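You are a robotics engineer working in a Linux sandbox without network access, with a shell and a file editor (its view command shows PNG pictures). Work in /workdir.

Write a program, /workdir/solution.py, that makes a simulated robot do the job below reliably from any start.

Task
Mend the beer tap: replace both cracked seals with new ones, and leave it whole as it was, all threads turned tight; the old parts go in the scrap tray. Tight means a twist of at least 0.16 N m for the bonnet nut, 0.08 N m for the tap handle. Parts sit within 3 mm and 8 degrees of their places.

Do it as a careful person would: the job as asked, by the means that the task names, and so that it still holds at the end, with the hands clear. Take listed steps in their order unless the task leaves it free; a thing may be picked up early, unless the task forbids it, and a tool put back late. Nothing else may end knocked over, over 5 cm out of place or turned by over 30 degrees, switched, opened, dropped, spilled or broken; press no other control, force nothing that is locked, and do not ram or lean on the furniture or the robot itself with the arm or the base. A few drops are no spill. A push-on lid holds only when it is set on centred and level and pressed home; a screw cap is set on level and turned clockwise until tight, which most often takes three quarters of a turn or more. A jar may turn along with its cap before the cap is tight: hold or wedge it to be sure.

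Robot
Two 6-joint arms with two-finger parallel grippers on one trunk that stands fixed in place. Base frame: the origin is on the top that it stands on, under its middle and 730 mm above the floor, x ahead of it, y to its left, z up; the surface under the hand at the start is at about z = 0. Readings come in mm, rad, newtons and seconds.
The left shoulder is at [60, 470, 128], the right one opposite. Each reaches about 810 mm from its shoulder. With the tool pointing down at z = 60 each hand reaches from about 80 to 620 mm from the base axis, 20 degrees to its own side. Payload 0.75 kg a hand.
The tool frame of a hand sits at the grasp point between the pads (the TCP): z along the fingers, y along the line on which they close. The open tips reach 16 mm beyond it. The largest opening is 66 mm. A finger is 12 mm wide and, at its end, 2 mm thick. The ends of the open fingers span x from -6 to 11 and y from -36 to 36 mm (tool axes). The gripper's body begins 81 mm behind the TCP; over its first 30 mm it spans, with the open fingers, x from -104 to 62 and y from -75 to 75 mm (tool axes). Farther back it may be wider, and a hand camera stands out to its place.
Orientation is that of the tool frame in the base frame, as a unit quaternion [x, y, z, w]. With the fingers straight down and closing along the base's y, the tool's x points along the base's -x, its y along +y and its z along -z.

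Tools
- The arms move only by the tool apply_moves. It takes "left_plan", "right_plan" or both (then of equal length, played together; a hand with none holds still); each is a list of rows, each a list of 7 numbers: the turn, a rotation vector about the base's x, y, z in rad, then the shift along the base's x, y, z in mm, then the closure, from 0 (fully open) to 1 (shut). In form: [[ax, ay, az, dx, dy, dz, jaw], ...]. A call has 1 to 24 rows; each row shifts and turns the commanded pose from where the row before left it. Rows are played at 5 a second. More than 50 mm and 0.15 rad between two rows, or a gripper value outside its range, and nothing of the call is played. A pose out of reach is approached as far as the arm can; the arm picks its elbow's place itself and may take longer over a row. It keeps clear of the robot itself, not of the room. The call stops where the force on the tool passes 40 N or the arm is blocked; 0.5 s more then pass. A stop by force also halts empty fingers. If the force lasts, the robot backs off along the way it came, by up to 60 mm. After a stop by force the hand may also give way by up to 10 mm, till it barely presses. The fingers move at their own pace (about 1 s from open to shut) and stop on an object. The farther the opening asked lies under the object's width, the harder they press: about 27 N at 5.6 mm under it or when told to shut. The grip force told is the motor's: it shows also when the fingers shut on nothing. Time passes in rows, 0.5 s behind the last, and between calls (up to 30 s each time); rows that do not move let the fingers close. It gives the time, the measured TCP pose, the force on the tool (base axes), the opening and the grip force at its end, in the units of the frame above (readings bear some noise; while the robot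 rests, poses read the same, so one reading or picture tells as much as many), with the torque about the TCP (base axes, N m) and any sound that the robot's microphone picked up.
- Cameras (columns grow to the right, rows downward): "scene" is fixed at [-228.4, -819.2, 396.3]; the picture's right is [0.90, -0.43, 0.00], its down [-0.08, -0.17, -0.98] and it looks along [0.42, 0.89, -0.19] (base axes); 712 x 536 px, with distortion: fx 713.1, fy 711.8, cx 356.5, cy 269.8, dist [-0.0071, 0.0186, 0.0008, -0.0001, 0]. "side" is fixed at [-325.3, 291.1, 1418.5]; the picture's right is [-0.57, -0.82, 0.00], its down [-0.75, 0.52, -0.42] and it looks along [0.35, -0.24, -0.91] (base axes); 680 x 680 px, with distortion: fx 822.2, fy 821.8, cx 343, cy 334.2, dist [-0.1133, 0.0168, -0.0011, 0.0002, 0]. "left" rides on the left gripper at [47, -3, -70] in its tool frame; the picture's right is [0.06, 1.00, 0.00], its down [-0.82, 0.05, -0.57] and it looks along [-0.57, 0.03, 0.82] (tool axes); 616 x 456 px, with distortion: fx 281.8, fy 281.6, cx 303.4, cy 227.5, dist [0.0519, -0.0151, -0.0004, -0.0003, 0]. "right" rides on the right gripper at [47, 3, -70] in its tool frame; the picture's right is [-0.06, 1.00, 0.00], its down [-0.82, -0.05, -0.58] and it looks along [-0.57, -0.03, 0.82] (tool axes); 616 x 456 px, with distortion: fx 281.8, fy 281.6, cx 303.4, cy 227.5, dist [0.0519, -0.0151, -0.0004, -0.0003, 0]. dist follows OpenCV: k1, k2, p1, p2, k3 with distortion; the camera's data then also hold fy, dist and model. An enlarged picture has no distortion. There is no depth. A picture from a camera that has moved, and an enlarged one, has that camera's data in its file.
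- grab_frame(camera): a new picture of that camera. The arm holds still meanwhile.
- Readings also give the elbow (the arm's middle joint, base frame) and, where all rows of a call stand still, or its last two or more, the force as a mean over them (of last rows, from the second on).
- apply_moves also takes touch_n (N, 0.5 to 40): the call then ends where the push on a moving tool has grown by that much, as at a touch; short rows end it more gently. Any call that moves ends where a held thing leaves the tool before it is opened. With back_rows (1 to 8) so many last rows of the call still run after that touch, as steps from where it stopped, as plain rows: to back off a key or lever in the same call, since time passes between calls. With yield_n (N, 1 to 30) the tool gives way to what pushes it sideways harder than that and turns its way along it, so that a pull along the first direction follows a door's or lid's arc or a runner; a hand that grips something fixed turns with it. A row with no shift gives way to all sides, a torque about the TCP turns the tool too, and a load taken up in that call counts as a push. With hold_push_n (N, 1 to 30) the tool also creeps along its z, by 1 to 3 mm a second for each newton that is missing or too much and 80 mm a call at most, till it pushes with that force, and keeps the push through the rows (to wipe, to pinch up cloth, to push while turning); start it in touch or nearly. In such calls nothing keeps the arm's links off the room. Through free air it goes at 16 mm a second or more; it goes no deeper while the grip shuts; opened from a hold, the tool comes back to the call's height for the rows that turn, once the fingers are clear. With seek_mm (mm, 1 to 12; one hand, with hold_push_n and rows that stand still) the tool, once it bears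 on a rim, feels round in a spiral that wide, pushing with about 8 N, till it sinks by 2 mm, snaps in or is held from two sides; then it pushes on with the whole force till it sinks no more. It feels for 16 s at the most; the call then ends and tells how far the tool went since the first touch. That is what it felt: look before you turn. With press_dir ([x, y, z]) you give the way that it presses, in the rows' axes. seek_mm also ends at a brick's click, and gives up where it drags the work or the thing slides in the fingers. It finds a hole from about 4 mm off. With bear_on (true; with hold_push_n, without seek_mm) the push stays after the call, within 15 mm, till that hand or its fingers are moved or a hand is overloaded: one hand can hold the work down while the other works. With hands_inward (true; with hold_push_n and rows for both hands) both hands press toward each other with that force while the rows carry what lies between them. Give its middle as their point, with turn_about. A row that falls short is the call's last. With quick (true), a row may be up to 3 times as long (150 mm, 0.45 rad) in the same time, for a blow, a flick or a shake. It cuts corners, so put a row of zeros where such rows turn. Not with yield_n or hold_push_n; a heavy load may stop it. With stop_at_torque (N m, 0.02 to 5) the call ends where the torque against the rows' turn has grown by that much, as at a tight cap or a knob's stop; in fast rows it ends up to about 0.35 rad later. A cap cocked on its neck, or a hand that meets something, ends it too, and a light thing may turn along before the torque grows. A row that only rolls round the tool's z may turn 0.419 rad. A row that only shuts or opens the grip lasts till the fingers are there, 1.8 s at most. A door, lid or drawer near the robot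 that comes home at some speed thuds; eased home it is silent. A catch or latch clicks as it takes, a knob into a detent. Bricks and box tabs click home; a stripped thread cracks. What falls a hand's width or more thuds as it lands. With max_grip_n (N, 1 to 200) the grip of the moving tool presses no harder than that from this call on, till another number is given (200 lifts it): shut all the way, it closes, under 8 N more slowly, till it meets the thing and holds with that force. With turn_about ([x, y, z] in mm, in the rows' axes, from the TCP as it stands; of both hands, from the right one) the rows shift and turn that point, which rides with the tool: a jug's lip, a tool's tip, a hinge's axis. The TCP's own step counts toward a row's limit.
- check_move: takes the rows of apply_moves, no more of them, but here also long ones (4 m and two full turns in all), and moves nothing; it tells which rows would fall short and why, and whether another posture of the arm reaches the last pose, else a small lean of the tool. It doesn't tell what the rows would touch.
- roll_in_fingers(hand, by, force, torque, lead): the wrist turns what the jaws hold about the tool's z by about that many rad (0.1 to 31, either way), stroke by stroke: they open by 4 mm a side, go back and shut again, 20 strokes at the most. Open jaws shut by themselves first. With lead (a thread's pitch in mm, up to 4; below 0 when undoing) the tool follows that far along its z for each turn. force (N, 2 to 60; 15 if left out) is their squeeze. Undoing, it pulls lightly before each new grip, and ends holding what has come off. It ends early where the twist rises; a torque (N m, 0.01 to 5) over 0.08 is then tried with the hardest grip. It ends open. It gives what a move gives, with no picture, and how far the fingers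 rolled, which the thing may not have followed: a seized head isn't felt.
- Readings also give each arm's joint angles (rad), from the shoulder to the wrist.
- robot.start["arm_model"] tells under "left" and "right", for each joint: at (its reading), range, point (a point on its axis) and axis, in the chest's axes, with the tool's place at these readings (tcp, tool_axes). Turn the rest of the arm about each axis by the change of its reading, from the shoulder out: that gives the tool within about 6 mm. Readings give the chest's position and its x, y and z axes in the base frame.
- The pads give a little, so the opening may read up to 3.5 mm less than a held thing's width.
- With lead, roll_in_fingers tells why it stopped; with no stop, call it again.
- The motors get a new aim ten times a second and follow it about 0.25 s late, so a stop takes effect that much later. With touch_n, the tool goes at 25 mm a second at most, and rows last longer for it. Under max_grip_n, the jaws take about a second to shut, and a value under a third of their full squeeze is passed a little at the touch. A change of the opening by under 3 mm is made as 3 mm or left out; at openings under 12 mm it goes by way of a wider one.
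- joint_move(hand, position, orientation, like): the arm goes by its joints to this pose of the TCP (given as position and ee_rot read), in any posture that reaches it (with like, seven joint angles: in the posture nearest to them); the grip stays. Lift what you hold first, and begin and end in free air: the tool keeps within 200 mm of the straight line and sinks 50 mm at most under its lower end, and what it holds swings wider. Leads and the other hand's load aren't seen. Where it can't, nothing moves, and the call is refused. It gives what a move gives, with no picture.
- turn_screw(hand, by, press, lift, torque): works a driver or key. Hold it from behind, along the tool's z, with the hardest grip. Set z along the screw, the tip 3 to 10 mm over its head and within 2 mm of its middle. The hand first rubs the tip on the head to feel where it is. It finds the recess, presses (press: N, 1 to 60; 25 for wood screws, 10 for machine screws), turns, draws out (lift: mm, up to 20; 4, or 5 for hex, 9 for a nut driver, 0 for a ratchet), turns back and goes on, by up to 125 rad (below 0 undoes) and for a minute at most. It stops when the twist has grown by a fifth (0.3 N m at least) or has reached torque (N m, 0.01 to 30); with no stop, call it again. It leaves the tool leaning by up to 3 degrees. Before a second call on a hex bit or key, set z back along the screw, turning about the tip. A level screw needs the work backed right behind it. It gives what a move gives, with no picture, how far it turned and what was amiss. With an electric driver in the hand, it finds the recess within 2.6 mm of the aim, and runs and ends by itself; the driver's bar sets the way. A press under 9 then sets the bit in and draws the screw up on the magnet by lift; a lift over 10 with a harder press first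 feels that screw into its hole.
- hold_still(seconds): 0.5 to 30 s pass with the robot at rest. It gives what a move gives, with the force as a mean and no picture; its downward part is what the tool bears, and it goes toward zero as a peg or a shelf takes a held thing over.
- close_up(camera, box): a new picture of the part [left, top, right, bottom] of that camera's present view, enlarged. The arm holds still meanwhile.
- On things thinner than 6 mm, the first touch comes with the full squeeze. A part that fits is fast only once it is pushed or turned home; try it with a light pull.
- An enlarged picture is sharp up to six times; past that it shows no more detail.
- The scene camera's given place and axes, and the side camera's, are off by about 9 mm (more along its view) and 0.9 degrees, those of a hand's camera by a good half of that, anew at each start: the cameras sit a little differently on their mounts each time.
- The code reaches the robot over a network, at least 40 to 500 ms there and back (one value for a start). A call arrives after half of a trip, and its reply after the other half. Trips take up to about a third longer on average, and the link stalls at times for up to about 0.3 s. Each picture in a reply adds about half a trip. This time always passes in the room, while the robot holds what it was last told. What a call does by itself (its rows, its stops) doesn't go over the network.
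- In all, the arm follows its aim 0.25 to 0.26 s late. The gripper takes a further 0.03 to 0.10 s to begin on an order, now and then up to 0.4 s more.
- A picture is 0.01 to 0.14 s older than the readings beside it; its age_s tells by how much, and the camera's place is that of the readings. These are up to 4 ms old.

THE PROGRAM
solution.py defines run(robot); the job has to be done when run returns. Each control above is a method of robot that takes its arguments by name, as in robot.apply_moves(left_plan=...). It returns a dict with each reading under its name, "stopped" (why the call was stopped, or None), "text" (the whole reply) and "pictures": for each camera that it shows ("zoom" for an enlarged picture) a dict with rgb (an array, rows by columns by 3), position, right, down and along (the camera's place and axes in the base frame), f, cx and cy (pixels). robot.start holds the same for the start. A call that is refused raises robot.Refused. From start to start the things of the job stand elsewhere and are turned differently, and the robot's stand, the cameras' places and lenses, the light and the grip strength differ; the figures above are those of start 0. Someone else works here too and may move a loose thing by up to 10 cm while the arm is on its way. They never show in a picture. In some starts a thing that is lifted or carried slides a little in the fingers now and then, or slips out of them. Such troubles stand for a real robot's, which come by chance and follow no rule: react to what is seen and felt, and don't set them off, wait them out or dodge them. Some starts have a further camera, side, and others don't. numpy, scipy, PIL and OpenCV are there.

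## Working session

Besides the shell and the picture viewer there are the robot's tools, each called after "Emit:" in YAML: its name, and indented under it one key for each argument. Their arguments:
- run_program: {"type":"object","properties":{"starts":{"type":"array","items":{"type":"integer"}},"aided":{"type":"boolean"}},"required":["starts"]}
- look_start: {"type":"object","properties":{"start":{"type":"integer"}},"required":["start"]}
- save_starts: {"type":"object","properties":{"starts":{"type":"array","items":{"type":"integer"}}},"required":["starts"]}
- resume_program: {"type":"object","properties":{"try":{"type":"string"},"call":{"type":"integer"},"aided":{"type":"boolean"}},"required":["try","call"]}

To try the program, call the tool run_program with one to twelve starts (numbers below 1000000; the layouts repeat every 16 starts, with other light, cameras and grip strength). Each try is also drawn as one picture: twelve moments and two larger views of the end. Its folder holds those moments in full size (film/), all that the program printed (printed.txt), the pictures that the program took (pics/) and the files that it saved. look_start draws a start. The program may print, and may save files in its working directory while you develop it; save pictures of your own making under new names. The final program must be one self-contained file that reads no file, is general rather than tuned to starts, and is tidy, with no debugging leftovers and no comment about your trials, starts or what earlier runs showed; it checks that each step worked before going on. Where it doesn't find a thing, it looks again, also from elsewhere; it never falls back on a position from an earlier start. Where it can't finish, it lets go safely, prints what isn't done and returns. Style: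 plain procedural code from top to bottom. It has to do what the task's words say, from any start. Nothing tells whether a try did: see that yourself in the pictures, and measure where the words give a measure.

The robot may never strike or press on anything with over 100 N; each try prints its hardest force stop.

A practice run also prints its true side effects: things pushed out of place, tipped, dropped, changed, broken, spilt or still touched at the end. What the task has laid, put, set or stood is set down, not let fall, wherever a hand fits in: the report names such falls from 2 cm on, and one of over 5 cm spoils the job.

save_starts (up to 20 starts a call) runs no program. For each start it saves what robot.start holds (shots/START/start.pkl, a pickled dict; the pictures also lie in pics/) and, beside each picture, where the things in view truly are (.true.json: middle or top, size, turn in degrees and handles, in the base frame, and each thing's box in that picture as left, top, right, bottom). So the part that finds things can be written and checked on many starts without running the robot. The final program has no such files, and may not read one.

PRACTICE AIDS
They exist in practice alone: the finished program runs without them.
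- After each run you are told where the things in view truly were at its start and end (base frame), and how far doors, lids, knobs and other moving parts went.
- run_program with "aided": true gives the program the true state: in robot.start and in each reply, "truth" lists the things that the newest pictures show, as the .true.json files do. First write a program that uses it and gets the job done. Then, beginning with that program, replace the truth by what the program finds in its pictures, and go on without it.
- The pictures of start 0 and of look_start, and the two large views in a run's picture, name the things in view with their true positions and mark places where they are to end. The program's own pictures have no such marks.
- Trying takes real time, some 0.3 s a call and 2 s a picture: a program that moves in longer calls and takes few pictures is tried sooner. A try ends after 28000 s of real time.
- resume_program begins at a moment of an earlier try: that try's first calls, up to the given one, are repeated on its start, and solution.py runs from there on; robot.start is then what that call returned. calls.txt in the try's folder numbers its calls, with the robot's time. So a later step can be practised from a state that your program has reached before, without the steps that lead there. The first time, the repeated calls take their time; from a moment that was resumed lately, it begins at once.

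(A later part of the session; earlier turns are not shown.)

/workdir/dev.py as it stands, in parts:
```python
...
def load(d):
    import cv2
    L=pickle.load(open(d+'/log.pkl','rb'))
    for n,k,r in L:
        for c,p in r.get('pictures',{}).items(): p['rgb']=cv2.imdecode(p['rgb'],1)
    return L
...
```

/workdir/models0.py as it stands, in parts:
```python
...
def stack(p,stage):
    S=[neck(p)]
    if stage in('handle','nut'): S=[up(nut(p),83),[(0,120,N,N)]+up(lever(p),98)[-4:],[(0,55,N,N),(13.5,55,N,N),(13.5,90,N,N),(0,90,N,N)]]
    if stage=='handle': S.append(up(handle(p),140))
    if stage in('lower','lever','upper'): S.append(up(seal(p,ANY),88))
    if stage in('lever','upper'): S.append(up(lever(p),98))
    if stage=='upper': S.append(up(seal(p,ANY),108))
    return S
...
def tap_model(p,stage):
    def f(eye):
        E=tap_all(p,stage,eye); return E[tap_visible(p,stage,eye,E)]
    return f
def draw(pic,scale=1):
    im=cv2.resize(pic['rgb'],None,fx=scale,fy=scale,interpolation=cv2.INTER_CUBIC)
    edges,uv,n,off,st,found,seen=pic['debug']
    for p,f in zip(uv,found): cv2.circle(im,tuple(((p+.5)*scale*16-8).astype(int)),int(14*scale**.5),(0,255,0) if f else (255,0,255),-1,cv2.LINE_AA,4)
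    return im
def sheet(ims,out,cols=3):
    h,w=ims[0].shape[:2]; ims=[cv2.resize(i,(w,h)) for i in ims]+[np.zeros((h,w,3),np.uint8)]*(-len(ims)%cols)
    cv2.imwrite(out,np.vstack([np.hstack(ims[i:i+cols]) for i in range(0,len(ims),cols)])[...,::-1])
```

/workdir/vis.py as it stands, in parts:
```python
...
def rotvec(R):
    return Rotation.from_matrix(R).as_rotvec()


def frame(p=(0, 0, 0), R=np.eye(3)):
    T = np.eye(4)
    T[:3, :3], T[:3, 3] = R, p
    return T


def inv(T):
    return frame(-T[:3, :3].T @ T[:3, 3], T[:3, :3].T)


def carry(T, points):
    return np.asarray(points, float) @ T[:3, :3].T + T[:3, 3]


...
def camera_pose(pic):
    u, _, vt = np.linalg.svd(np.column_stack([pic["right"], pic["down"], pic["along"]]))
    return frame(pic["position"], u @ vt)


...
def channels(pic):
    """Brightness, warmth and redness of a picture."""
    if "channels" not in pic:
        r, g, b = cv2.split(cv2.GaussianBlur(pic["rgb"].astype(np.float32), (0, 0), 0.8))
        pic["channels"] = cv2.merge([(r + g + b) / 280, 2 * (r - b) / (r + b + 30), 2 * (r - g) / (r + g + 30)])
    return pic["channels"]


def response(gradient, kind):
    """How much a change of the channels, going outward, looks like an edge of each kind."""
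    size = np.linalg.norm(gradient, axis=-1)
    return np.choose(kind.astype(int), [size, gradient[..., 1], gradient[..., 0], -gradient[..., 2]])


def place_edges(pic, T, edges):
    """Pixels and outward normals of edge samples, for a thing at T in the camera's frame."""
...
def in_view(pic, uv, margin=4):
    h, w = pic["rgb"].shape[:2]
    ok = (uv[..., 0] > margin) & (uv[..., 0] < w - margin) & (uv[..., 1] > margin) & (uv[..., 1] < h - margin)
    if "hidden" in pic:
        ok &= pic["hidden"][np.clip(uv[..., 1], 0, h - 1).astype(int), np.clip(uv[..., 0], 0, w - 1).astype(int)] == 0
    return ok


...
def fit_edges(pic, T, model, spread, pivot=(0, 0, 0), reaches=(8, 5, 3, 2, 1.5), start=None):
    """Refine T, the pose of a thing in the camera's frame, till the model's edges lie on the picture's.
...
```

```bash
cd /workdir; cat models0.py; cat t_fing.py; cat solution.py
```

```text
from vis import *
N=None
P=dict(px0=-36,px1=84,py=60,pz=8,sx0=-24,sx1=72,sy=48,sz=10,sr=4,bx0=56,bx1=64,by=30,bz=86,
  nr=19,nc=118.5,nt=14,nh=5.7, hf=10.25,hfz=152,hr0=10.2,hr=14.5,hz=203, so=12.5,sc=11.8,si=8.3,
  fr=11.5,fz=103,ft=9.8,cr=7.2,cz=112,st=2.9,stz=146.7,kr=13.5,kb=6.2,kz=92)
def nut(p): return [(p['nr'],0,ANY,ANY),(p['nr'],p['nc']-83,ANY,N),(p['nt'],40,ANY,N),(p['nh'],40,ANY,N),(p['nh'],0,N,N)]
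def handle(p): return [(0,0,N,N),(p['hf'],0,N,ANY),(p['hf'],p['hfz']-140,N,N),(p['hr0'],p['hfz']-139.99,N,DARK),(p['hr'],p['hz']-140,N,N),(14.3,66,N,N),(13.2,68.3,N,N),(11,69.7,N,N),(0,70,N,N)]
def seal(p,k): return [(p['so'],0.6,k,k),(p['so'],9.4,k,N),(p['sc'],10,N,N),(p['si']+.5,10,N,N),(p['si'],9.4,k,N),(p['si'],0.6,k,N)]
def lever(p): return [(0,-27,N,N),(3,-27,N,N),(3,0,N,N),(9,0,N,N),(p['fr'],3,N,N),(p['fr'],p['fz']-98+2,ANY,N),(p['ft'],10,ANY,N),(p['cr'],10,N,N),(p['cr'],p['cz']-98,N,N),(4,20,N,ANY),(4,p['stz']-98,ANY,N),(p['st'],50,ANY,N),(0,50,N,N)]
def neck(p): return [(0,55,N,N),(p['kr'],55,N,N),(p['kr'],72,N,ANY),(p['kr'],88,ANY,N),(7.2,88,N,N),(7.2,p['kz'],N,N),(p['kb'],p['kz'],ANY,N),(p['kb'],80,N,N),(0,80,N,N)]
def up(pr,dz): return [(r,z+dz,a,b) for r,z,a,b in pr]
def base_edges(p):
    x0,x1,y,z=p['px0'],p['px1'],p['py'],p['pz']
    E=[line((x0,-y,z),(x1,-y,z),-Y,GREY,30),line((x0,y,z),(x1,y,z),Y,GREY,30),line((x0,-y,z),(x0,y,z),-X,GREY,30),line((x1,-y,z),(x1,y,z),X,GREY,30)]
    for x in (p['sx0'],p['sx1']):
        for s in (-1,1): E.append(circle(np.array([x,s*p['sy'],p['sz']]),p['sr'],ANY,12))
    x0,x1,y,z=p['bx0'],p['bx1'],p['by'],p['bz']
    E+=[line((x1,-y+2,z),(x1,y-2,z),X,ANY,24),line((x0,-y+2,z),(x0,y-2,z),-X,ANY,24)]
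    for s in (-1,1): E.append(line((x0+1,s*y,z),(x1-1,s*y,z),s*Y,ANY,4))
    return np.vstack(E)
def in_base(p,Q):
    x,y,z=np.moveaxis(Q,-1,0)
    return ((x>p['bx0']+.5)&(x<p['bx1']-.5)&(abs(y)<p['by'])&(z<p['bz']-.5))|((x>-42)&(x<60)&(np.hypot(y,z-56)<np.where(x>36,22,17)))|((x>-62)&(x<-40)&(abs(y)<9)&(z<66)&(z>15))
def stack(p,stage):
    S=[neck(p)]
    if stage in('handle','nut'): S=[up(nut(p),83),[(0,120,N,N)]+up(lever(p),98)[-4:],[(0,55,N,N),(13.5,55,N,N),(13.5,90,N,N),(0,90,N,N)]]
    if stage=='handle': S.append(up(handle(p),140))
    if stage in('lower','lever','upper'): S.append(up(seal(p,ANY),88))
    if stage in('lever','upper'): S.append(up(lever(p),98))
    if stage=='upper': S.append(up(seal(p,ANY),108))
    return S
def tap_all(p,stage,eye):
    return np.vstack([base_edges(p)]+[lathe_edges(s,eye) for s in stack(p,stage) if any(r[2] is not N or r[3] is not N for r in s)])
def tap_visible(p,stage,eye,E):
    Q=sight_lines(E[:,:3]+0.3*E[:,6:9],eye); hid=in_base(p,Q)
    for s in stack(p,stage): hid|=in_lathe(s,Q)
    return ~hid.any(1)
def tap_model(p,stage):
    def f(eye):
        E=tap_all(p,stage,eye); return E[tap_visible(p,stage,eye,E)]
    return f
def draw(pic,scale=1):
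    im=cv2.resize(pic['rgb'],None,fx=scale,fy=scale,interpolation=cv2.INTER_CUBIC)
    edges,uv,n,off,st,found,seen=pic['debug']
    for p,f in zip(uv,found): cv2.circle(im,tuple(((p+.5)*scale*16-8).astype(int)),int(14*scale**.5),(0,255,0) if f else (255,0,255),-1,cv2.LINE_AA,4)
    return im
def sheet(ims,out,cols=3):
    h,w=ims[0].shape[:2]; ims=[cv2.resize(i,(w,h)) for i in ims]+[np.zeros((h,w,3),np.uint8)]*(-len(ims)%cols)
    cv2.imwrite(out,np.vstack([np.hstack(ims[i:i+cols]) for i in range(0,len(ims),cols)])[...,::-1])
from models0 import *
import dev,sys
from scipy.optimize import least_squares
F=dict(xa=5,xb=-5,a1=.25,b1=.35,a2=-.4,b2=0.0,th=2)
def finger_edges(f,g):
    E=[]
    for s in(-1,1):
        A=np.array([f['xa'],s*g/2,16]);B=np.array([f['xb'],s*g/2,16]);O=A+s*f['th']*Y
        E+=[line(A-.8*X,B+.8*X,Z,DARK,12),line(O+1.5*np.array([f['a1'],s*f['b1'],-1]),O+30*np.array([f['a1'],s*f['b1'],-1]),X,DARK,30),
            line(B+1.5*np.array([f['a2'],s*f['b2'],-1]),B+35*np.array([f['a2'],s*f['b2'],-1]),-s*Y,DARK,30)]
    return np.vstack(E)
if __name__=='__main__':
    L=dev.load('runs/005_start14')
    Zs=[r['pictures']['zoom'] for n,k,r in L if n=='close_up']
    r=L[2][2]; Tt=frame(r['right_position'],Rotation.from_quat(r['right_ee_rot']).as_matrix())
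    M=inv(Tt)@camera_pose(Zs[0]); M[:3,3]=[39.9,2.6,-70.5]
    pts={ # manual picks: (image, gap): upper edge far point, lower edge far point for each finger
     (1,66):[(-1,'u',(0,147)),(-1,'l',(0,435)),(1,'u',(616,118)),(1,'l',(616,355))],
     (3,33):[(-1,'u',(0,208)),(-1,'l',(145,455)),(1,'u',(616,153)),(1,'l',(490,455))]}
    def res(x):
        f=dict(F,a1=x[0],b1=x[1],a2=x[2],b2=x[3]); out=[]
        for (i,g),ps in pts.items():
            E=finger_edges(f,g)
            for s,k,uv in ps:
                e=E[(0 if s<0 else 72)+(12 if k=='u' else 42):][:30]
                a,b=pixels(Zs[i],carry(inv(M),e[[0,-1],:3])); d=unit(b-a); v=np.array(uv)-a
                out.append(d[0]*v[1]-d[1]*v[0])
        return out
    s=least_squares(res,[.25,.35,-.4,0]); print(s.x,s.fun)
    f=dict(F,**dict(zip(['a1','b1','a2','b2'],s.x)))
    ims=[]
    for i,g in((0,66),(1,66),(2,33),(3,33)):
        T,q,n=fit_edges(Zs[i],inv(M),lambda eye:finger_edges(f,g),[.01]*3+[5]*3,pivot=M[:3,3])
        print(inv(T)[:3,3],np.degrees(rotvec(inv(T)[:3,:3]@M[:3,:3].T)),q,n); ims.append(draw(Zs[i]))
    sheet(ims,'tmp/m.png',2)
import sys; sys.path.insert(0,'/workdir')
from dev import *
def run(robot):
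    robot=Rec(robot); B=Bot2(robot); cmd_at(B,'013_start14','012_start14',154-129)
    try: main(robot,B)
    finally: robot.save(); B.dump()
T=np.array([175,-50,0.])
def main(robot,B):
    h='right'
    def look(p,w=24):
        c=robot_sc; u,v=proj(c,p)+[10,16.3]
        B.zoom('scene',[u-w,v-w*.75,u+w,v+w*.75]); tr()
    import json
    robot_sc={k:np.array(v) for k,v in json.load(open('/workdir/runs/006_start14/pics/000_scene.json')).items()}
    def tr(): truth(robot,('crack',))
    B.step(h,[0,0,-3],rest=1)
    look(T+[0,0,95],20)
    for f in (3,8,25):
        B.step(h,[0,0,0],jaw=1,max_grip_n=f,rest=4)
        look(T+[0,0,95],20); B.zoom(h,[240,130,370,226])
        z0=B.pose(h)[0][2]
        for i in range(8):
            r=B.step(h,[0,0,3],rest=1); tr()
            if r['stopped']: break
        look(T+[0,0,95],20)
        if not r['stopped']: break
        B.step(h,[0,0,0],jaw=.4,rest=1)
        for i in range(2): B.step(h,[0,0,z0-B.pose(h)[0][2]],rest=1)
```

View /workdir/start0/pics/000_scene.png

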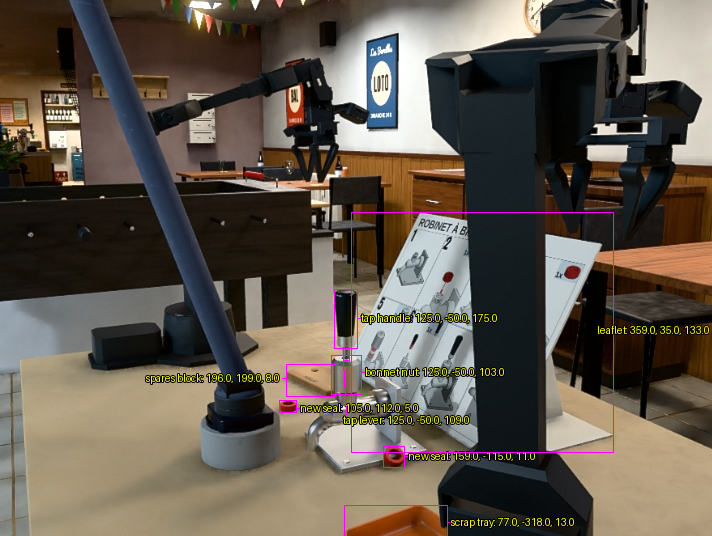

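```bash
cd /workdir; cat mont.py; ls runs/005_start14/pics | head -80; ls shots/0 shots/0/pics; cat shots/0/pics/000_scene.true.json | head -80
```

```text
import sys
from PIL import Image, ImageDraw
def mont(files,out,cols=3,size=640):
    ims=[Image.open(f).convert('RGB') for f in files]
    h=max(int(im.height*size/im.width) for im in ims)
    rows=(len(ims)+cols-1)//cols
    W=Image.new('RGB',(cols*size,rows*h))
    for i,im in enumerate(ims):
        im=im.resize((size,int(im.height*size/im.width)),Image.LANCZOS)
        ImageDraw.Draw(im).text((4,4),'/'.join(files[i].split('/')[-3::2]),fill=(255,255,0))
        W.paste(im,((i%cols)*size,(i//cols)*h))
    W.save(out)
if __name__=='__main__':
    mont(sys.argv[4:],sys.argv[1],int(sys.argv[2]),int(sys.argv[3]))
000_left.json
000_left.png
000_right.json
000_right.png
000_scene.json
000_scene.png
000_side.json
000_side.png
003_zoom.json
003_zoom.png
004_zoom.json
004_zoom.png
007_zoom.json
007_zoom.png
008_zoom.json
008_zoom.png
010_zoom.json
010_zoom.png
011_zoom.json
011_zoom.png
012_zoom.json
012_zoom.png
016_right.json
016_right.png
017_zoom.json
017_zoom.png
019_right.json
019_right.png
020_zoom.json
020_zoom.png
023_right.json
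023_right.png
024_zoom.json
024_zoom.png
026_right.json
026_right.png
027_zoom.json
027_zoom.png
029_right.json
029_right.png
030_zoom.json
030_zoom.png
033_right.json
033_right.png
034_zoom.json
034_zoom.png
036_right.json
036_right.png
037_zoom.json
037_zoom.png
040_right.json
040_right.png
041_zoom.json
041_zoom.png
043_right.json
043_right.png
044_zoom.json
044_zoom.png
046_right.json
046_right.png
047_zoom.json
047_zoom.png
050_right.json
050_right.png
051_zoom.json
051_zoom.png
053_right.json
053_right.png
054_zoom.json
054_zoom.png
shots/0:
pics
start.pkl

shots/0/pics:
000_left.json
000_left.png
000_left.true.json
000_right.json
000_right.png
000_right.true.json
000_scene.json
000_scene.png
000_scene.true.json
000_side.json
000_side.png
000_side.true.json
{"time_s": 0.0, "things": [{"name": "new seal", "centre": [105.0, 112.0, 5.0], "size": [25.0, 25.0, 10.0], "yaw": 77.0, "tilt": 0, "foot_top_z": [0.0, 10.0], "box": [279, 400, 296, 412]}, {"name": "tap lever", "centre": [125.0, -50.0, 109.0], "size": [23.0, 23.0, 77.0], "yaw": -90.0, "tilt": 0, "foot_top_z": [71.0, 148.0], "box": [343, 348, 349, 360]}, {"name": "new seal", "centre": [159.0, -115.0, 11.0], "size": [25.0, 25.0, 10.0], "yaw": -80.0, "tilt": 31, "foot_top_z": [-1.0, 22.0], "box": [383, 446, 404, 467]}, {"name": "bonnet nut", "centre": [125.0, -50.0, 103.0], "size": [38.0, 38.0, 40.0], "yaw": -90.0, "tilt": 0, "foot_top_z": [83.0, 123.0], "box": [331, 355, 361, 394]}, {"name": "tap handle", "centre": [125.0, -50.0, 175.0], "size": [29.0, 29.0, 70.0], "yaw": -90.0, "tilt": 0, "foot_top_z": [140.0, 210.0], "box": [334, 289, 357, 348]}, {"name": "scrap tray", "centre": [77.0, -318.0, 13.0], "size": [130.0, 100.0, 25.0], "yaw": -82.0, "tilt": 0, "foot_top_z": [0.0, 25.0], "box": [344, 505, 447, 542]}, {"name":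 "leaflet", "centre": [359.0, 35.0, 133.0], "size": [420.0, 193.0, 265.0], "yaw": -88.0, "tilt": 0, "foot_top_z": [0.0, 265.0], "box": [351, 212, 613, 452]}, {"name": "spares block", "centre": [196.0, 199.0, 8.0], "size": [120.0, 65.0, 15.0], "yaw": -78.0, "tilt": 0, "foot_top_z": [0.0, 15.0], "box": [286, 364, 335, 396]}]}
```

```bash
cd /workdir; P=runs/005_start14/pics; python3 mont.py tmp/a.png 3 616 $P/003_zoom.png $P/004_zoom.png $P/007_zoom.png $P/008_zoom.png $P/010_zoom.png $P/011_zoom.png $P/016_right.png $P/017_zoom.png $P/030_zoom.png; python3 -c "
import dev
L=dev.load('runs/005_start14')
for i,(n,k,r) in enumerate(L[:20]): print(i,n,k if n!='apply_moves' else '', r.get('right_finger_gap'))
"
```

```text
0 start {} 66.0
1 apply_moves  66.0
2 apply_moves  66.0
3 close_up {'camera': 'right', 'box': [0, 0, 616, 456]} None
4 close_up {'camera': 'right', 'box': [150, 110, 450, 332]} None
5 apply_moves  33.0
6 close_up {'camera': 'right', 'box': [0, 0, 616, 456]} None
7 close_up {'camera': 'right', 'box': [150, 110, 450, 332]} None
8 apply_moves  0.0
9 close_up {'camera': 'right', 'box': [0, 0, 616, 456]} None
10 close_up {'camera': 'right', 'box': [150, 110, 450, 332]} None
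11 close_up {'camera': 'right', 'box': [250, 150, 350, 224]} None
12 apply_moves  66.0
13 apply_moves  66.0
14 grab_frame {'camera': 'right'} None
15 close_up {'camera': 'right', 'box': [156, 104, 436, 312]} None
16 apply_moves  66.0
17 grab_frame {'camera': 'right'} None
18 close_up {'camera': 'right', 'box': [156, 28, 436, 236]} None
19 apply_moves  66.0
```

View /workdir/tmp/a.png

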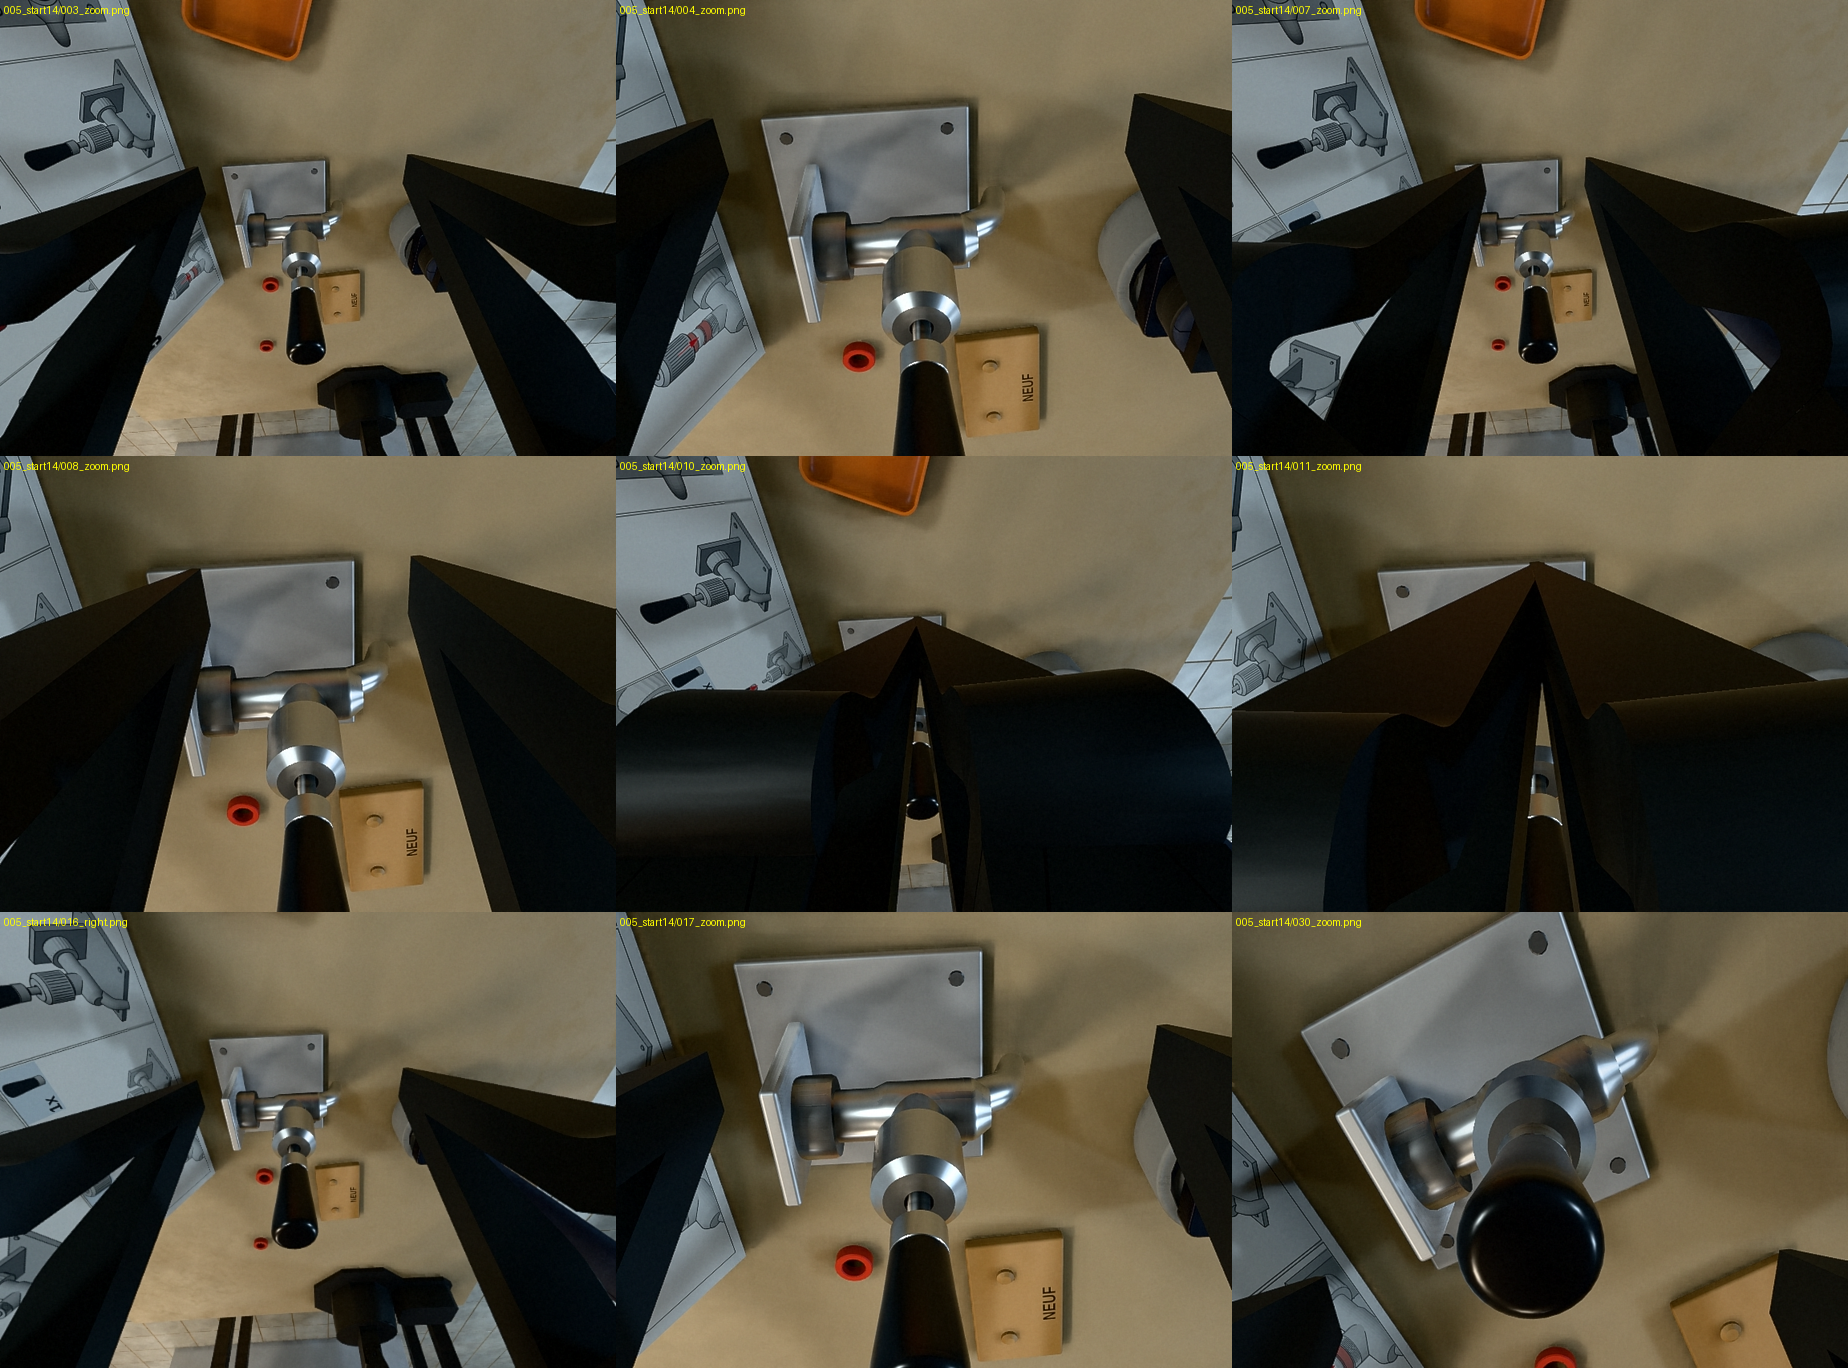

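Emit:
save_starts:
  starts: [16,17,18,19,20,21,22,23,24,25,26,27,28,29,30,31]

```text
shots/16: start.pkl, pics/000_scene.true.json, pics/000_right.true.json, pics/000_left.true.json, pics/000_side.true.json
shots/17: start.pkl, pics/000_scene.true.json, pics/000_right.true.json, pics/000_left.true.json, pics/000_side.true.json
shots/18: start.pkl, pics/000_scene.true.json, pics/000_right.true.json, pics/000_left.true.json, pics/000_side.true.json
shots/19: start.pkl, pics/000_scene.true.json, pics/000_right.true.json, pics/000_left.true.json, pics/000_side.true.json
shots/20: start.pkl, pics/000_scene.true.json, pics/000_right.true.json, pics/000_left.true.json, pics/000_side.true.json
shots/21: start.pkl, pics/000_scene.true.json, pics/000_right.true.json, pics/000_left.true.json, pics/000_side.true.json
shots/22: start.pkl, pics/000_scene.true.json, pics/000_right.true.json, pics/000_left.true.json, pics/000_side.true.json
shots/23: start.pkl, pics/000_scene.true.json, pics/000_right.true.json, pics/000_left.true.json, pics/000_side.true.json
shots/24: start.pkl, pics/000_scene.true.json, pics/000_right.true.json, pics/000_left.true.json, pics/000_side.true.json
shots/25: start.pkl, pics/000_scene.true.json, pics/000_right.true.json, pics/000_left.true.json, pics/000_side.true.json
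shots/26: start.pkl, pics/000_scene.true.json, pics/000_right.true.json, pics/000_left.true.json, pics/000_side.true.json
shots/27: start.pkl, pics/000_scene.true.json, pics/000_right.true.json, pics/000_left.true.json, pics/000_side.true.json
shots/28: start.pkl, pics/000_scene.true.json, pics/000_right.true.json, pics/000_left.true.json, pics/000_side.true.json
shots/29: start.pkl, pics/000_scene.true.json, pics/000_right.true.json, pics/000_left.true.json, pics/000_side.true.json
shots/30: start.pkl, pics/000_scene.true.json, pics/000_right.true.json, pics/000_left.true.json, pics/000_side.true.json
shots/31: start.pkl, pics/000_scene.true.json, pics/000_right.true.json, pics/000_left.true.json, pics/000_side.true.json
```

```bash
cd /workdir; python3 mont.py tmp/a.png 8 250 $(for i in $(seq 0 31); do echo shots/$i/pics/000_right.png; done); python3 mont.py tmp/b.png 6 330 $(for i in $(seq 0 23); do echo shots/$i/pics/000_scene.png; done)
```

```text
(no output)
```

View /workdir/tmp/a.png

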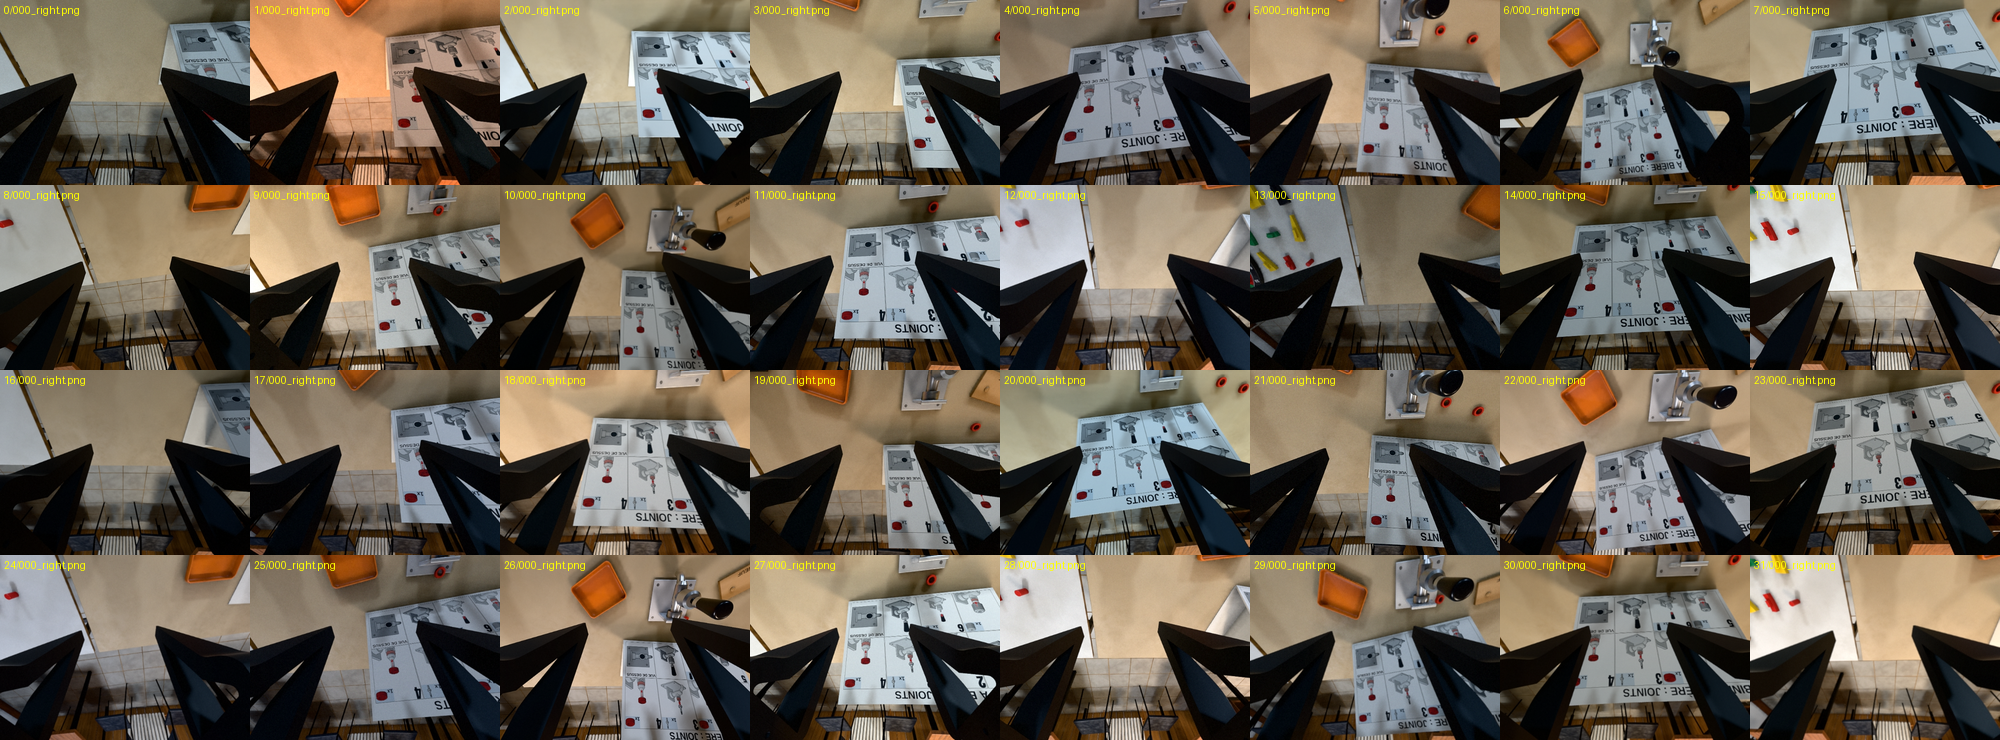

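View /workdir/tmp/b.png

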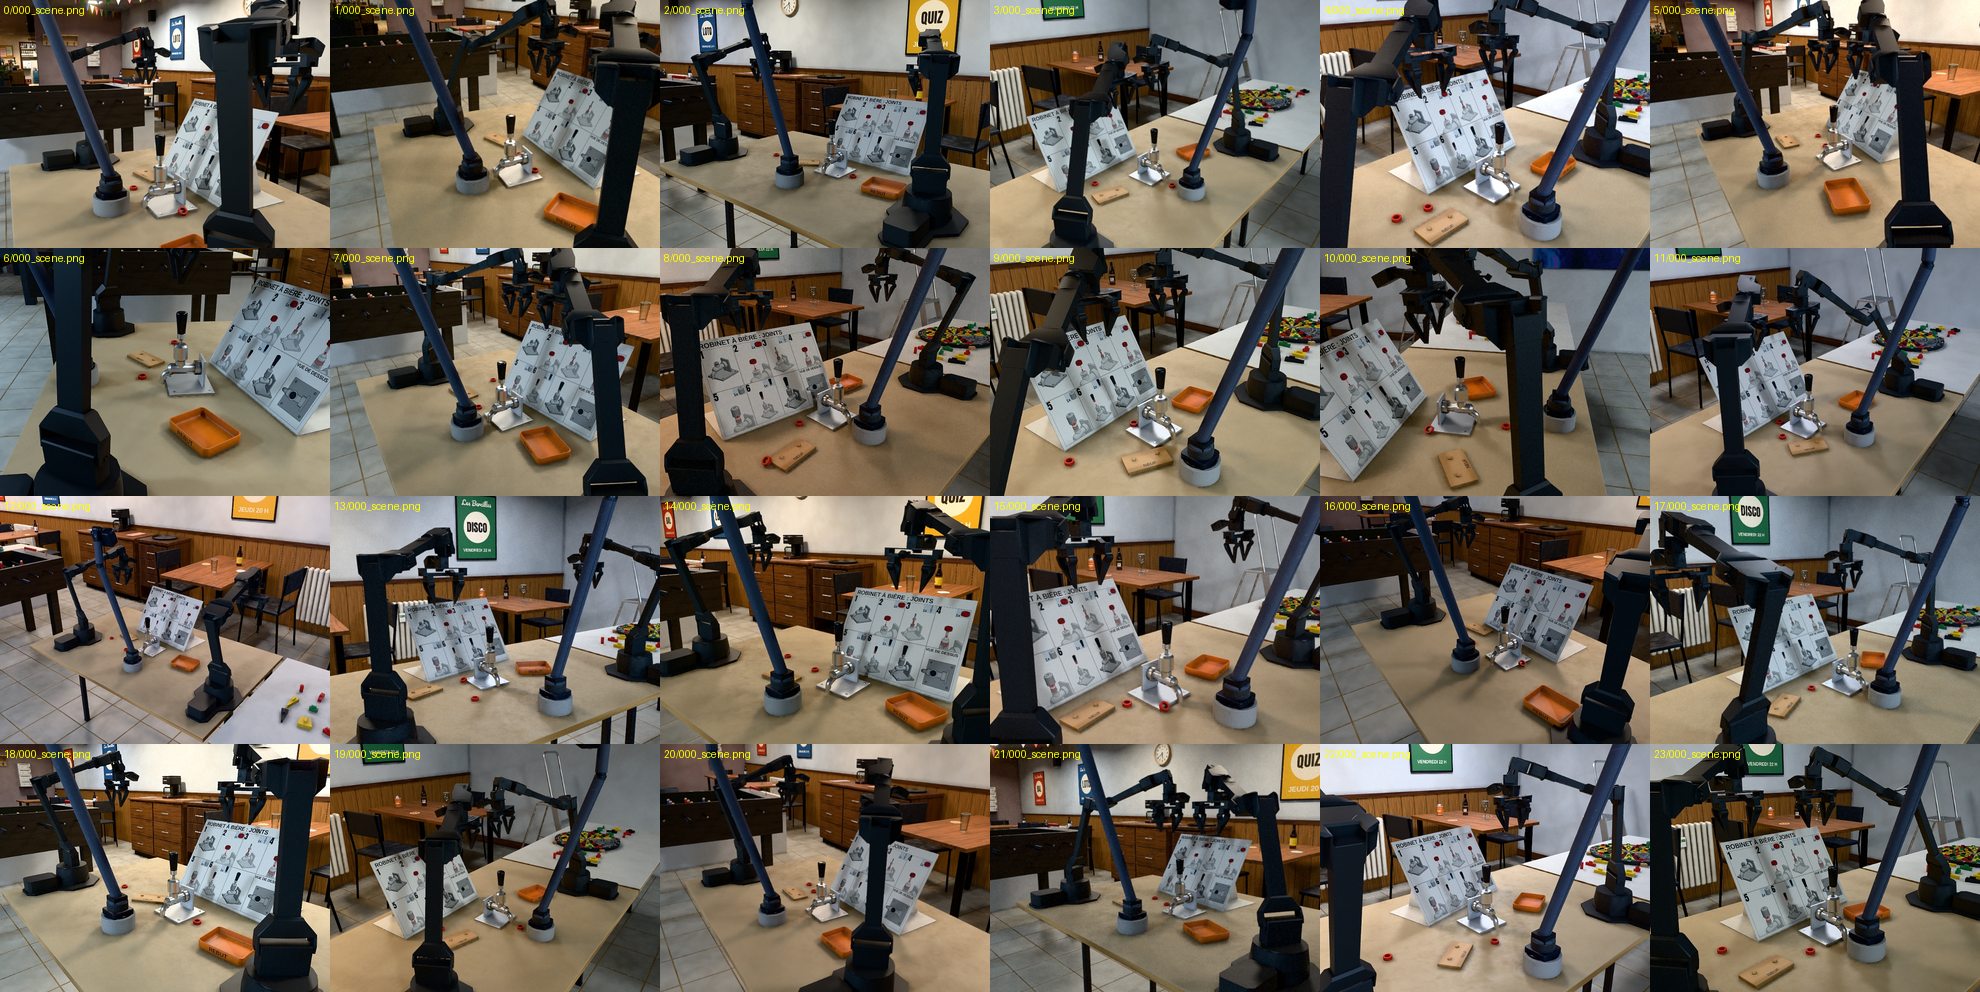

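```bash
cd /workdir; cat > lay.py <<'E'
import json,glob,sys,pickle
def things(s):
    T={}
    for f in sorted(glob.glob(f'shots/{s}/pics/*.true.json')):
        for t in json.load(open(f))['things']:
            if 'centre' in t: T[(t['name'],tuple(t['centre']))]=t
    return list(T.values())
if __name__=='__main__':
  for s in map(int,sys.argv[1:]):
    T=things(s); st=pickle.load(open(f'shots/{s}/start.pkl','rb'))
    g=lambda n:[(int(t['centre'][0]),int(t['centre'][1]),int(t['yaw']))+((t['tilt'],int(t['centre'][2])) if n=='new seal' and t['centre'][2]!=5 else ()) for t in T if t['name']==n]
    print(s,'tap',g('tap handle'),'seal',[(x[:2]+x[3:]) for x in g('new seal')],'tray',g('scrap tray'),'blk',g('spares block'),'leaf',g('leaflet'),'side' in st['pictures'])
E
python3 lay.py $(for i in $(seq 0 15); do echo $i $((i+16)); done)
```

```text
0 tap [(125, -50, -90)] seal [(105, 112), (159, -115, 31, 11)] tray [(77, -318, -82)] blk [(196, 199, -78)] leaf [(359, 35, -88)] True
16 tap [(125, -50, -90)] seal [(105, 112), (159, -115, 31, 11)] tray [(77, -318, -82)] blk [(196, 199, -78)] leaf [] True
1 tap [(125, 0, -90)] seal [(215, 105), (203, -21, 0, 13)] tray [(190, -241, -59)] blk [(201, 243, -68)] leaf [(411, 43, -89)] True
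17 tap [(125, 0, -90)] seal [(215, 105), (203, -21, 0, 13)] tray [(190, -241, -59)] blk [(201, 243, -68)] leaf [(411, 43, -89)] True
2 tap [(175, -50, -90)] seal [(190, -140), (192, 269)] tray [(149, -290, -84)] blk [] leaf [(439, -93, -94)] True
18 tap [(175, -50, -90)] seal [(190, -140), (192, 269)] tray [(149, -290, -84)] blk [(193, 100, -55)] leaf [(439, -93, -94)] True
3 tap [(175, 0, -90)] seal [(317, 185), (81, 6)] tray [(175, -274, -107)] blk [(215, 199, -106)] leaf [(469, 99, -90)] True
19 tap [(175, 0, -90)] seal [(317, 185), (81, 6)] tray [(175, -274, -107)] blk [(215, 199, -106)] leaf [(469, 99, -90)] True
4 tap [(175, -50, -90)] seal [(279, 222), (255, 141)] tray [(128, -266, -89)] blk [(174, 163, -92)] leaf [(409, -106, -88)] True
20 tap [(175, -50, -90)] seal [(279, 222), (255, 141)] tray [(128, -266, -89)] blk [] leaf [(409, -106, -88)] True
5 tap [(225, 0, -90)] seal [(271, 113), (297, 213)] tray [(134, -193, -110)] blk [(157, 235, -96)] leaf [(479, 95, -97)] True
21 tap [(225, 0, -90)] seal [(271, 112), (298, 213)] tray [(134, -193, -110)] blk [(157, 235, -96)] leaf [(479, 95, -97)] True
6 tap [(275, -50, -90)] seal [(304, 284), (174, 6)] tray [(292, -284, -63)] blk [(190, 137, -55)] leaf [(535, -81, -76)] True
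22 tap [(275, -50, -90)] seal [(304, 284), (174, 6)] tray [(292, -284, -63)] blk [] leaf [(535, -81, -76)] True
7 tap [(125, 0, -90)] seal [(97, 110), (259, 279)] tray [(151, -184, -102)] blk [(99, 244, -83)] leaf [(358, -17, -84)] True
23 tap [(125, 0, -90)] seal [(97, 110), (259, 279)] tray [(151, -184, -102)] blk [(99, 244, -83)] leaf [(358, -17, -84)] True
8 tap [(125, 0, -90)] seal [(192, 105), (110, 286, 36, 11)] tray [(284, -213, -95)] blk [(89, 218, -84)] leaf [(351, 96, -97)] True
24 tap [(125, 0, -90)] seal [(192, 105), (110, 286, 36, 11)] tray [(284, -213, -95)] blk [(89, 218, -84)] leaf [(351, 96, -97)] True
9 tap [(175, -50, -90)] seal [(261, 200), (258, -23, 0, 13)] tray [(217, -260, -80)] blk [(120, 61, -115)] leaf [(426, -15, -84)] True
25 tap [(175, -50, -90)] seal [(261, 200), (258, -23, 0, 13)] tray [(217, -260, -80)] blk [(120, 61, -115)] leaf [(426, -15, -84)] True
10 tap [(275, 50, -90)] seal [(354, 111, 36, 11), (145, 49)] tray [(275, -165, -58)] blk [(238, 242, -58)] leaf [(542, 112, -93)] True
26 tap [(275, 50, -90)] seal [(354, 111, 36, 11), (145, 49)] tray [(275, -165, -58)] blk [(238, 242, -58)] leaf [(542, 112, -93)] True
11 tap [(175, 50, -90)] seal [(213, 148), (285, 82)] tray [(136, -222, -96)] blk [(108, 143, -126)] leaf [(418, 44, -90)] True
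27 tap [(175, 50, -90)] seal [(213, 148), (285, 82)] tray [(136, -222, -96)] blk [(108, 143, -126)] leaf [(418, 44, -90)] True
12 tap [(175, 50, -90)] seal [(159, 337), (111, 164)] tray [(187, -197, -84)] blk [(237, 268, -106)] leaf [(421, 92, -97)] True
28 tap [(175, 50, -90)] seal [(159, 337), (111, 164)] tray [(187, -197, -84)] blk [(237, 268, -106)] leaf [(421, 92, -97)] True
13 tap [(275, 50, -90)] seal [(186, 164), (345, 120, 23, 9)] tray [(302, -168, -119)] blk [(333, 279, -77)] leaf [(543, 39, -80)] True
29 tap [(275, 50, -90)] seal [(186, 164), (345, 120, 23, 9)] tray [(302, -168, -119)] blk [(333, 279, -77)] leaf [(543, 39, -80)] True
14 tap [(175, -50, -90)] seal [(255, 259), (227, 92)] tray [(193, -288, -109)] blk [] leaf [(399, -127, -88)] True
30 tap [(175, -50, -90)] seal [(255, 259), (227, 92)] tray [(193, -288, -109)] blk [(116, 138, -86)] leaf [(399, -127, -88)] True
15 tap [(175, 50, -90)] seal [(218, 147), (136, 98, 39, 11)] tray [] blk [(247, 243, -81)] leaf [(452, 132, -82)] True
31 tap [(175, 50, -90)] seal [(218, 147), (136, 98, 39, 11)] tray [] blk [(247, 243, -81)] leaf [(452, 132, -82)] True
```

```bash
cd /workdir; cat >> vis.py <<'E'


def slide_edges(pic, T, model, reach):
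    """Shift T across the view, by up to reach pixels, to where the model's edges match best."""
    edges = model(inv(T)[:3, 3])
    uv, normal = place_edges(pic, T, edges)
    seen = in_view(pic, uv, -reach / 2)
    edges, uv, normal = edges[seen], uv[seen], normal[seen]
    step = max(1.5, reach / 20)
    grid = np.stack(np.meshgrid(*[np.arange(-reach, reach + 0.1, step)] * 2), -1).reshape(-1, 2)
    score = edge_scores(pic, uv + grid[:, None], normal, edges[:, 9], step) - 0.03 * np.sum(grid ** 2, 1) / reach ** 2
    centre = carry(T, edges[:, :3]).mean(0)
    return frame([*(grid[score.argmax()] * centre[2] / pic["f"]), 0]) @ T


def edge_scores(pic, uv, normal, kind, width):
    """How well each set of edge samples (first axis) lies on edges of the picture, from 0 to 1."""
    soft = cv2.GaussianBlur(channels(pic), (0, 0), 0.6 * width)
    ahead, behind = (cv2.remap(soft, (uv + s * width * normal).astype(np.float32), None, cv2.INTER_LINEAR, borderMode=cv2.BORDER_REPLICATE) for s in (1, -1))
    return np.mean(np.clip(response(ahead - behind, kind) / 0.25, -0.3, 1) * in_view(pic, uv, 0), -1)
E
cat > t_tap.py <<'E'
from models0 import *
import dev,sys
L=dev.load('runs/005_start14')
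Zs=[r['pictures']['zoom'] for n,k,r in L if n=='close_up'][7:]
W=frame([175,-50,0])
ims=[]
for z in Zs:
    T0=inv(camera_pose(z))@W
    m=tap_model(P,'handle')
    T1=slide_edges(z,T0,m,70)
    T,q,n=fit_edges(z,T1,m,[.06]*3+[15]*3,pivot=(0,0,100),reaches=(16,10,6,4,3,2))
    D=camera_pose(z)@T
    print(D[:3,3].round(1),np.degrees(rotvec(D[:3,:3])).round(1),round(q,2),n); ims.append(draw(z))
sheet(ims[:12],'tmp/m.png',3)
E
python3 t_tap.py
```

```text
[188.4 -60.7  -5.7] [-2.  -1.7 -1.2] 0.83 308
[187.3 -59.7  -5.1] [-1.7 -1.8 -1.4] 0.81 284
[189.2 -57.2  -6.2] [-1.4 -1.9 -0.9] 0.74 204
[189.2 -58.6  -3.6] [-1.5 -2.3 -1.7] 0.75 216
[185.2 -59.9  -6.7] [-0.2 -1.5 -1.6] 0.48 159
[182.3 -58.6  -5. ] [-1.5 -1.6 -1.5] 0.75 241
[180.6 -55.9  -4. ] [-1.3 -1.6 -1.5] 0.8 255
[184.8 -60.6  -2. ] [-1.6 -1.7 -1.4] 0.81 307
[185.3 -60.1  -4. ] [-1.8 -1.8 -1.2] 0.81 262
[183.2 -54.7  -4.6] [-0.1 -1.8  0.3] 0.61 137
[184.7 -55.8  -3.6] [-0.5 -2.2 -0.2] 0.65 153
[181.9 -55.8  -4.1] [-0.5 -1.3 -4. ] 0.56 114
```

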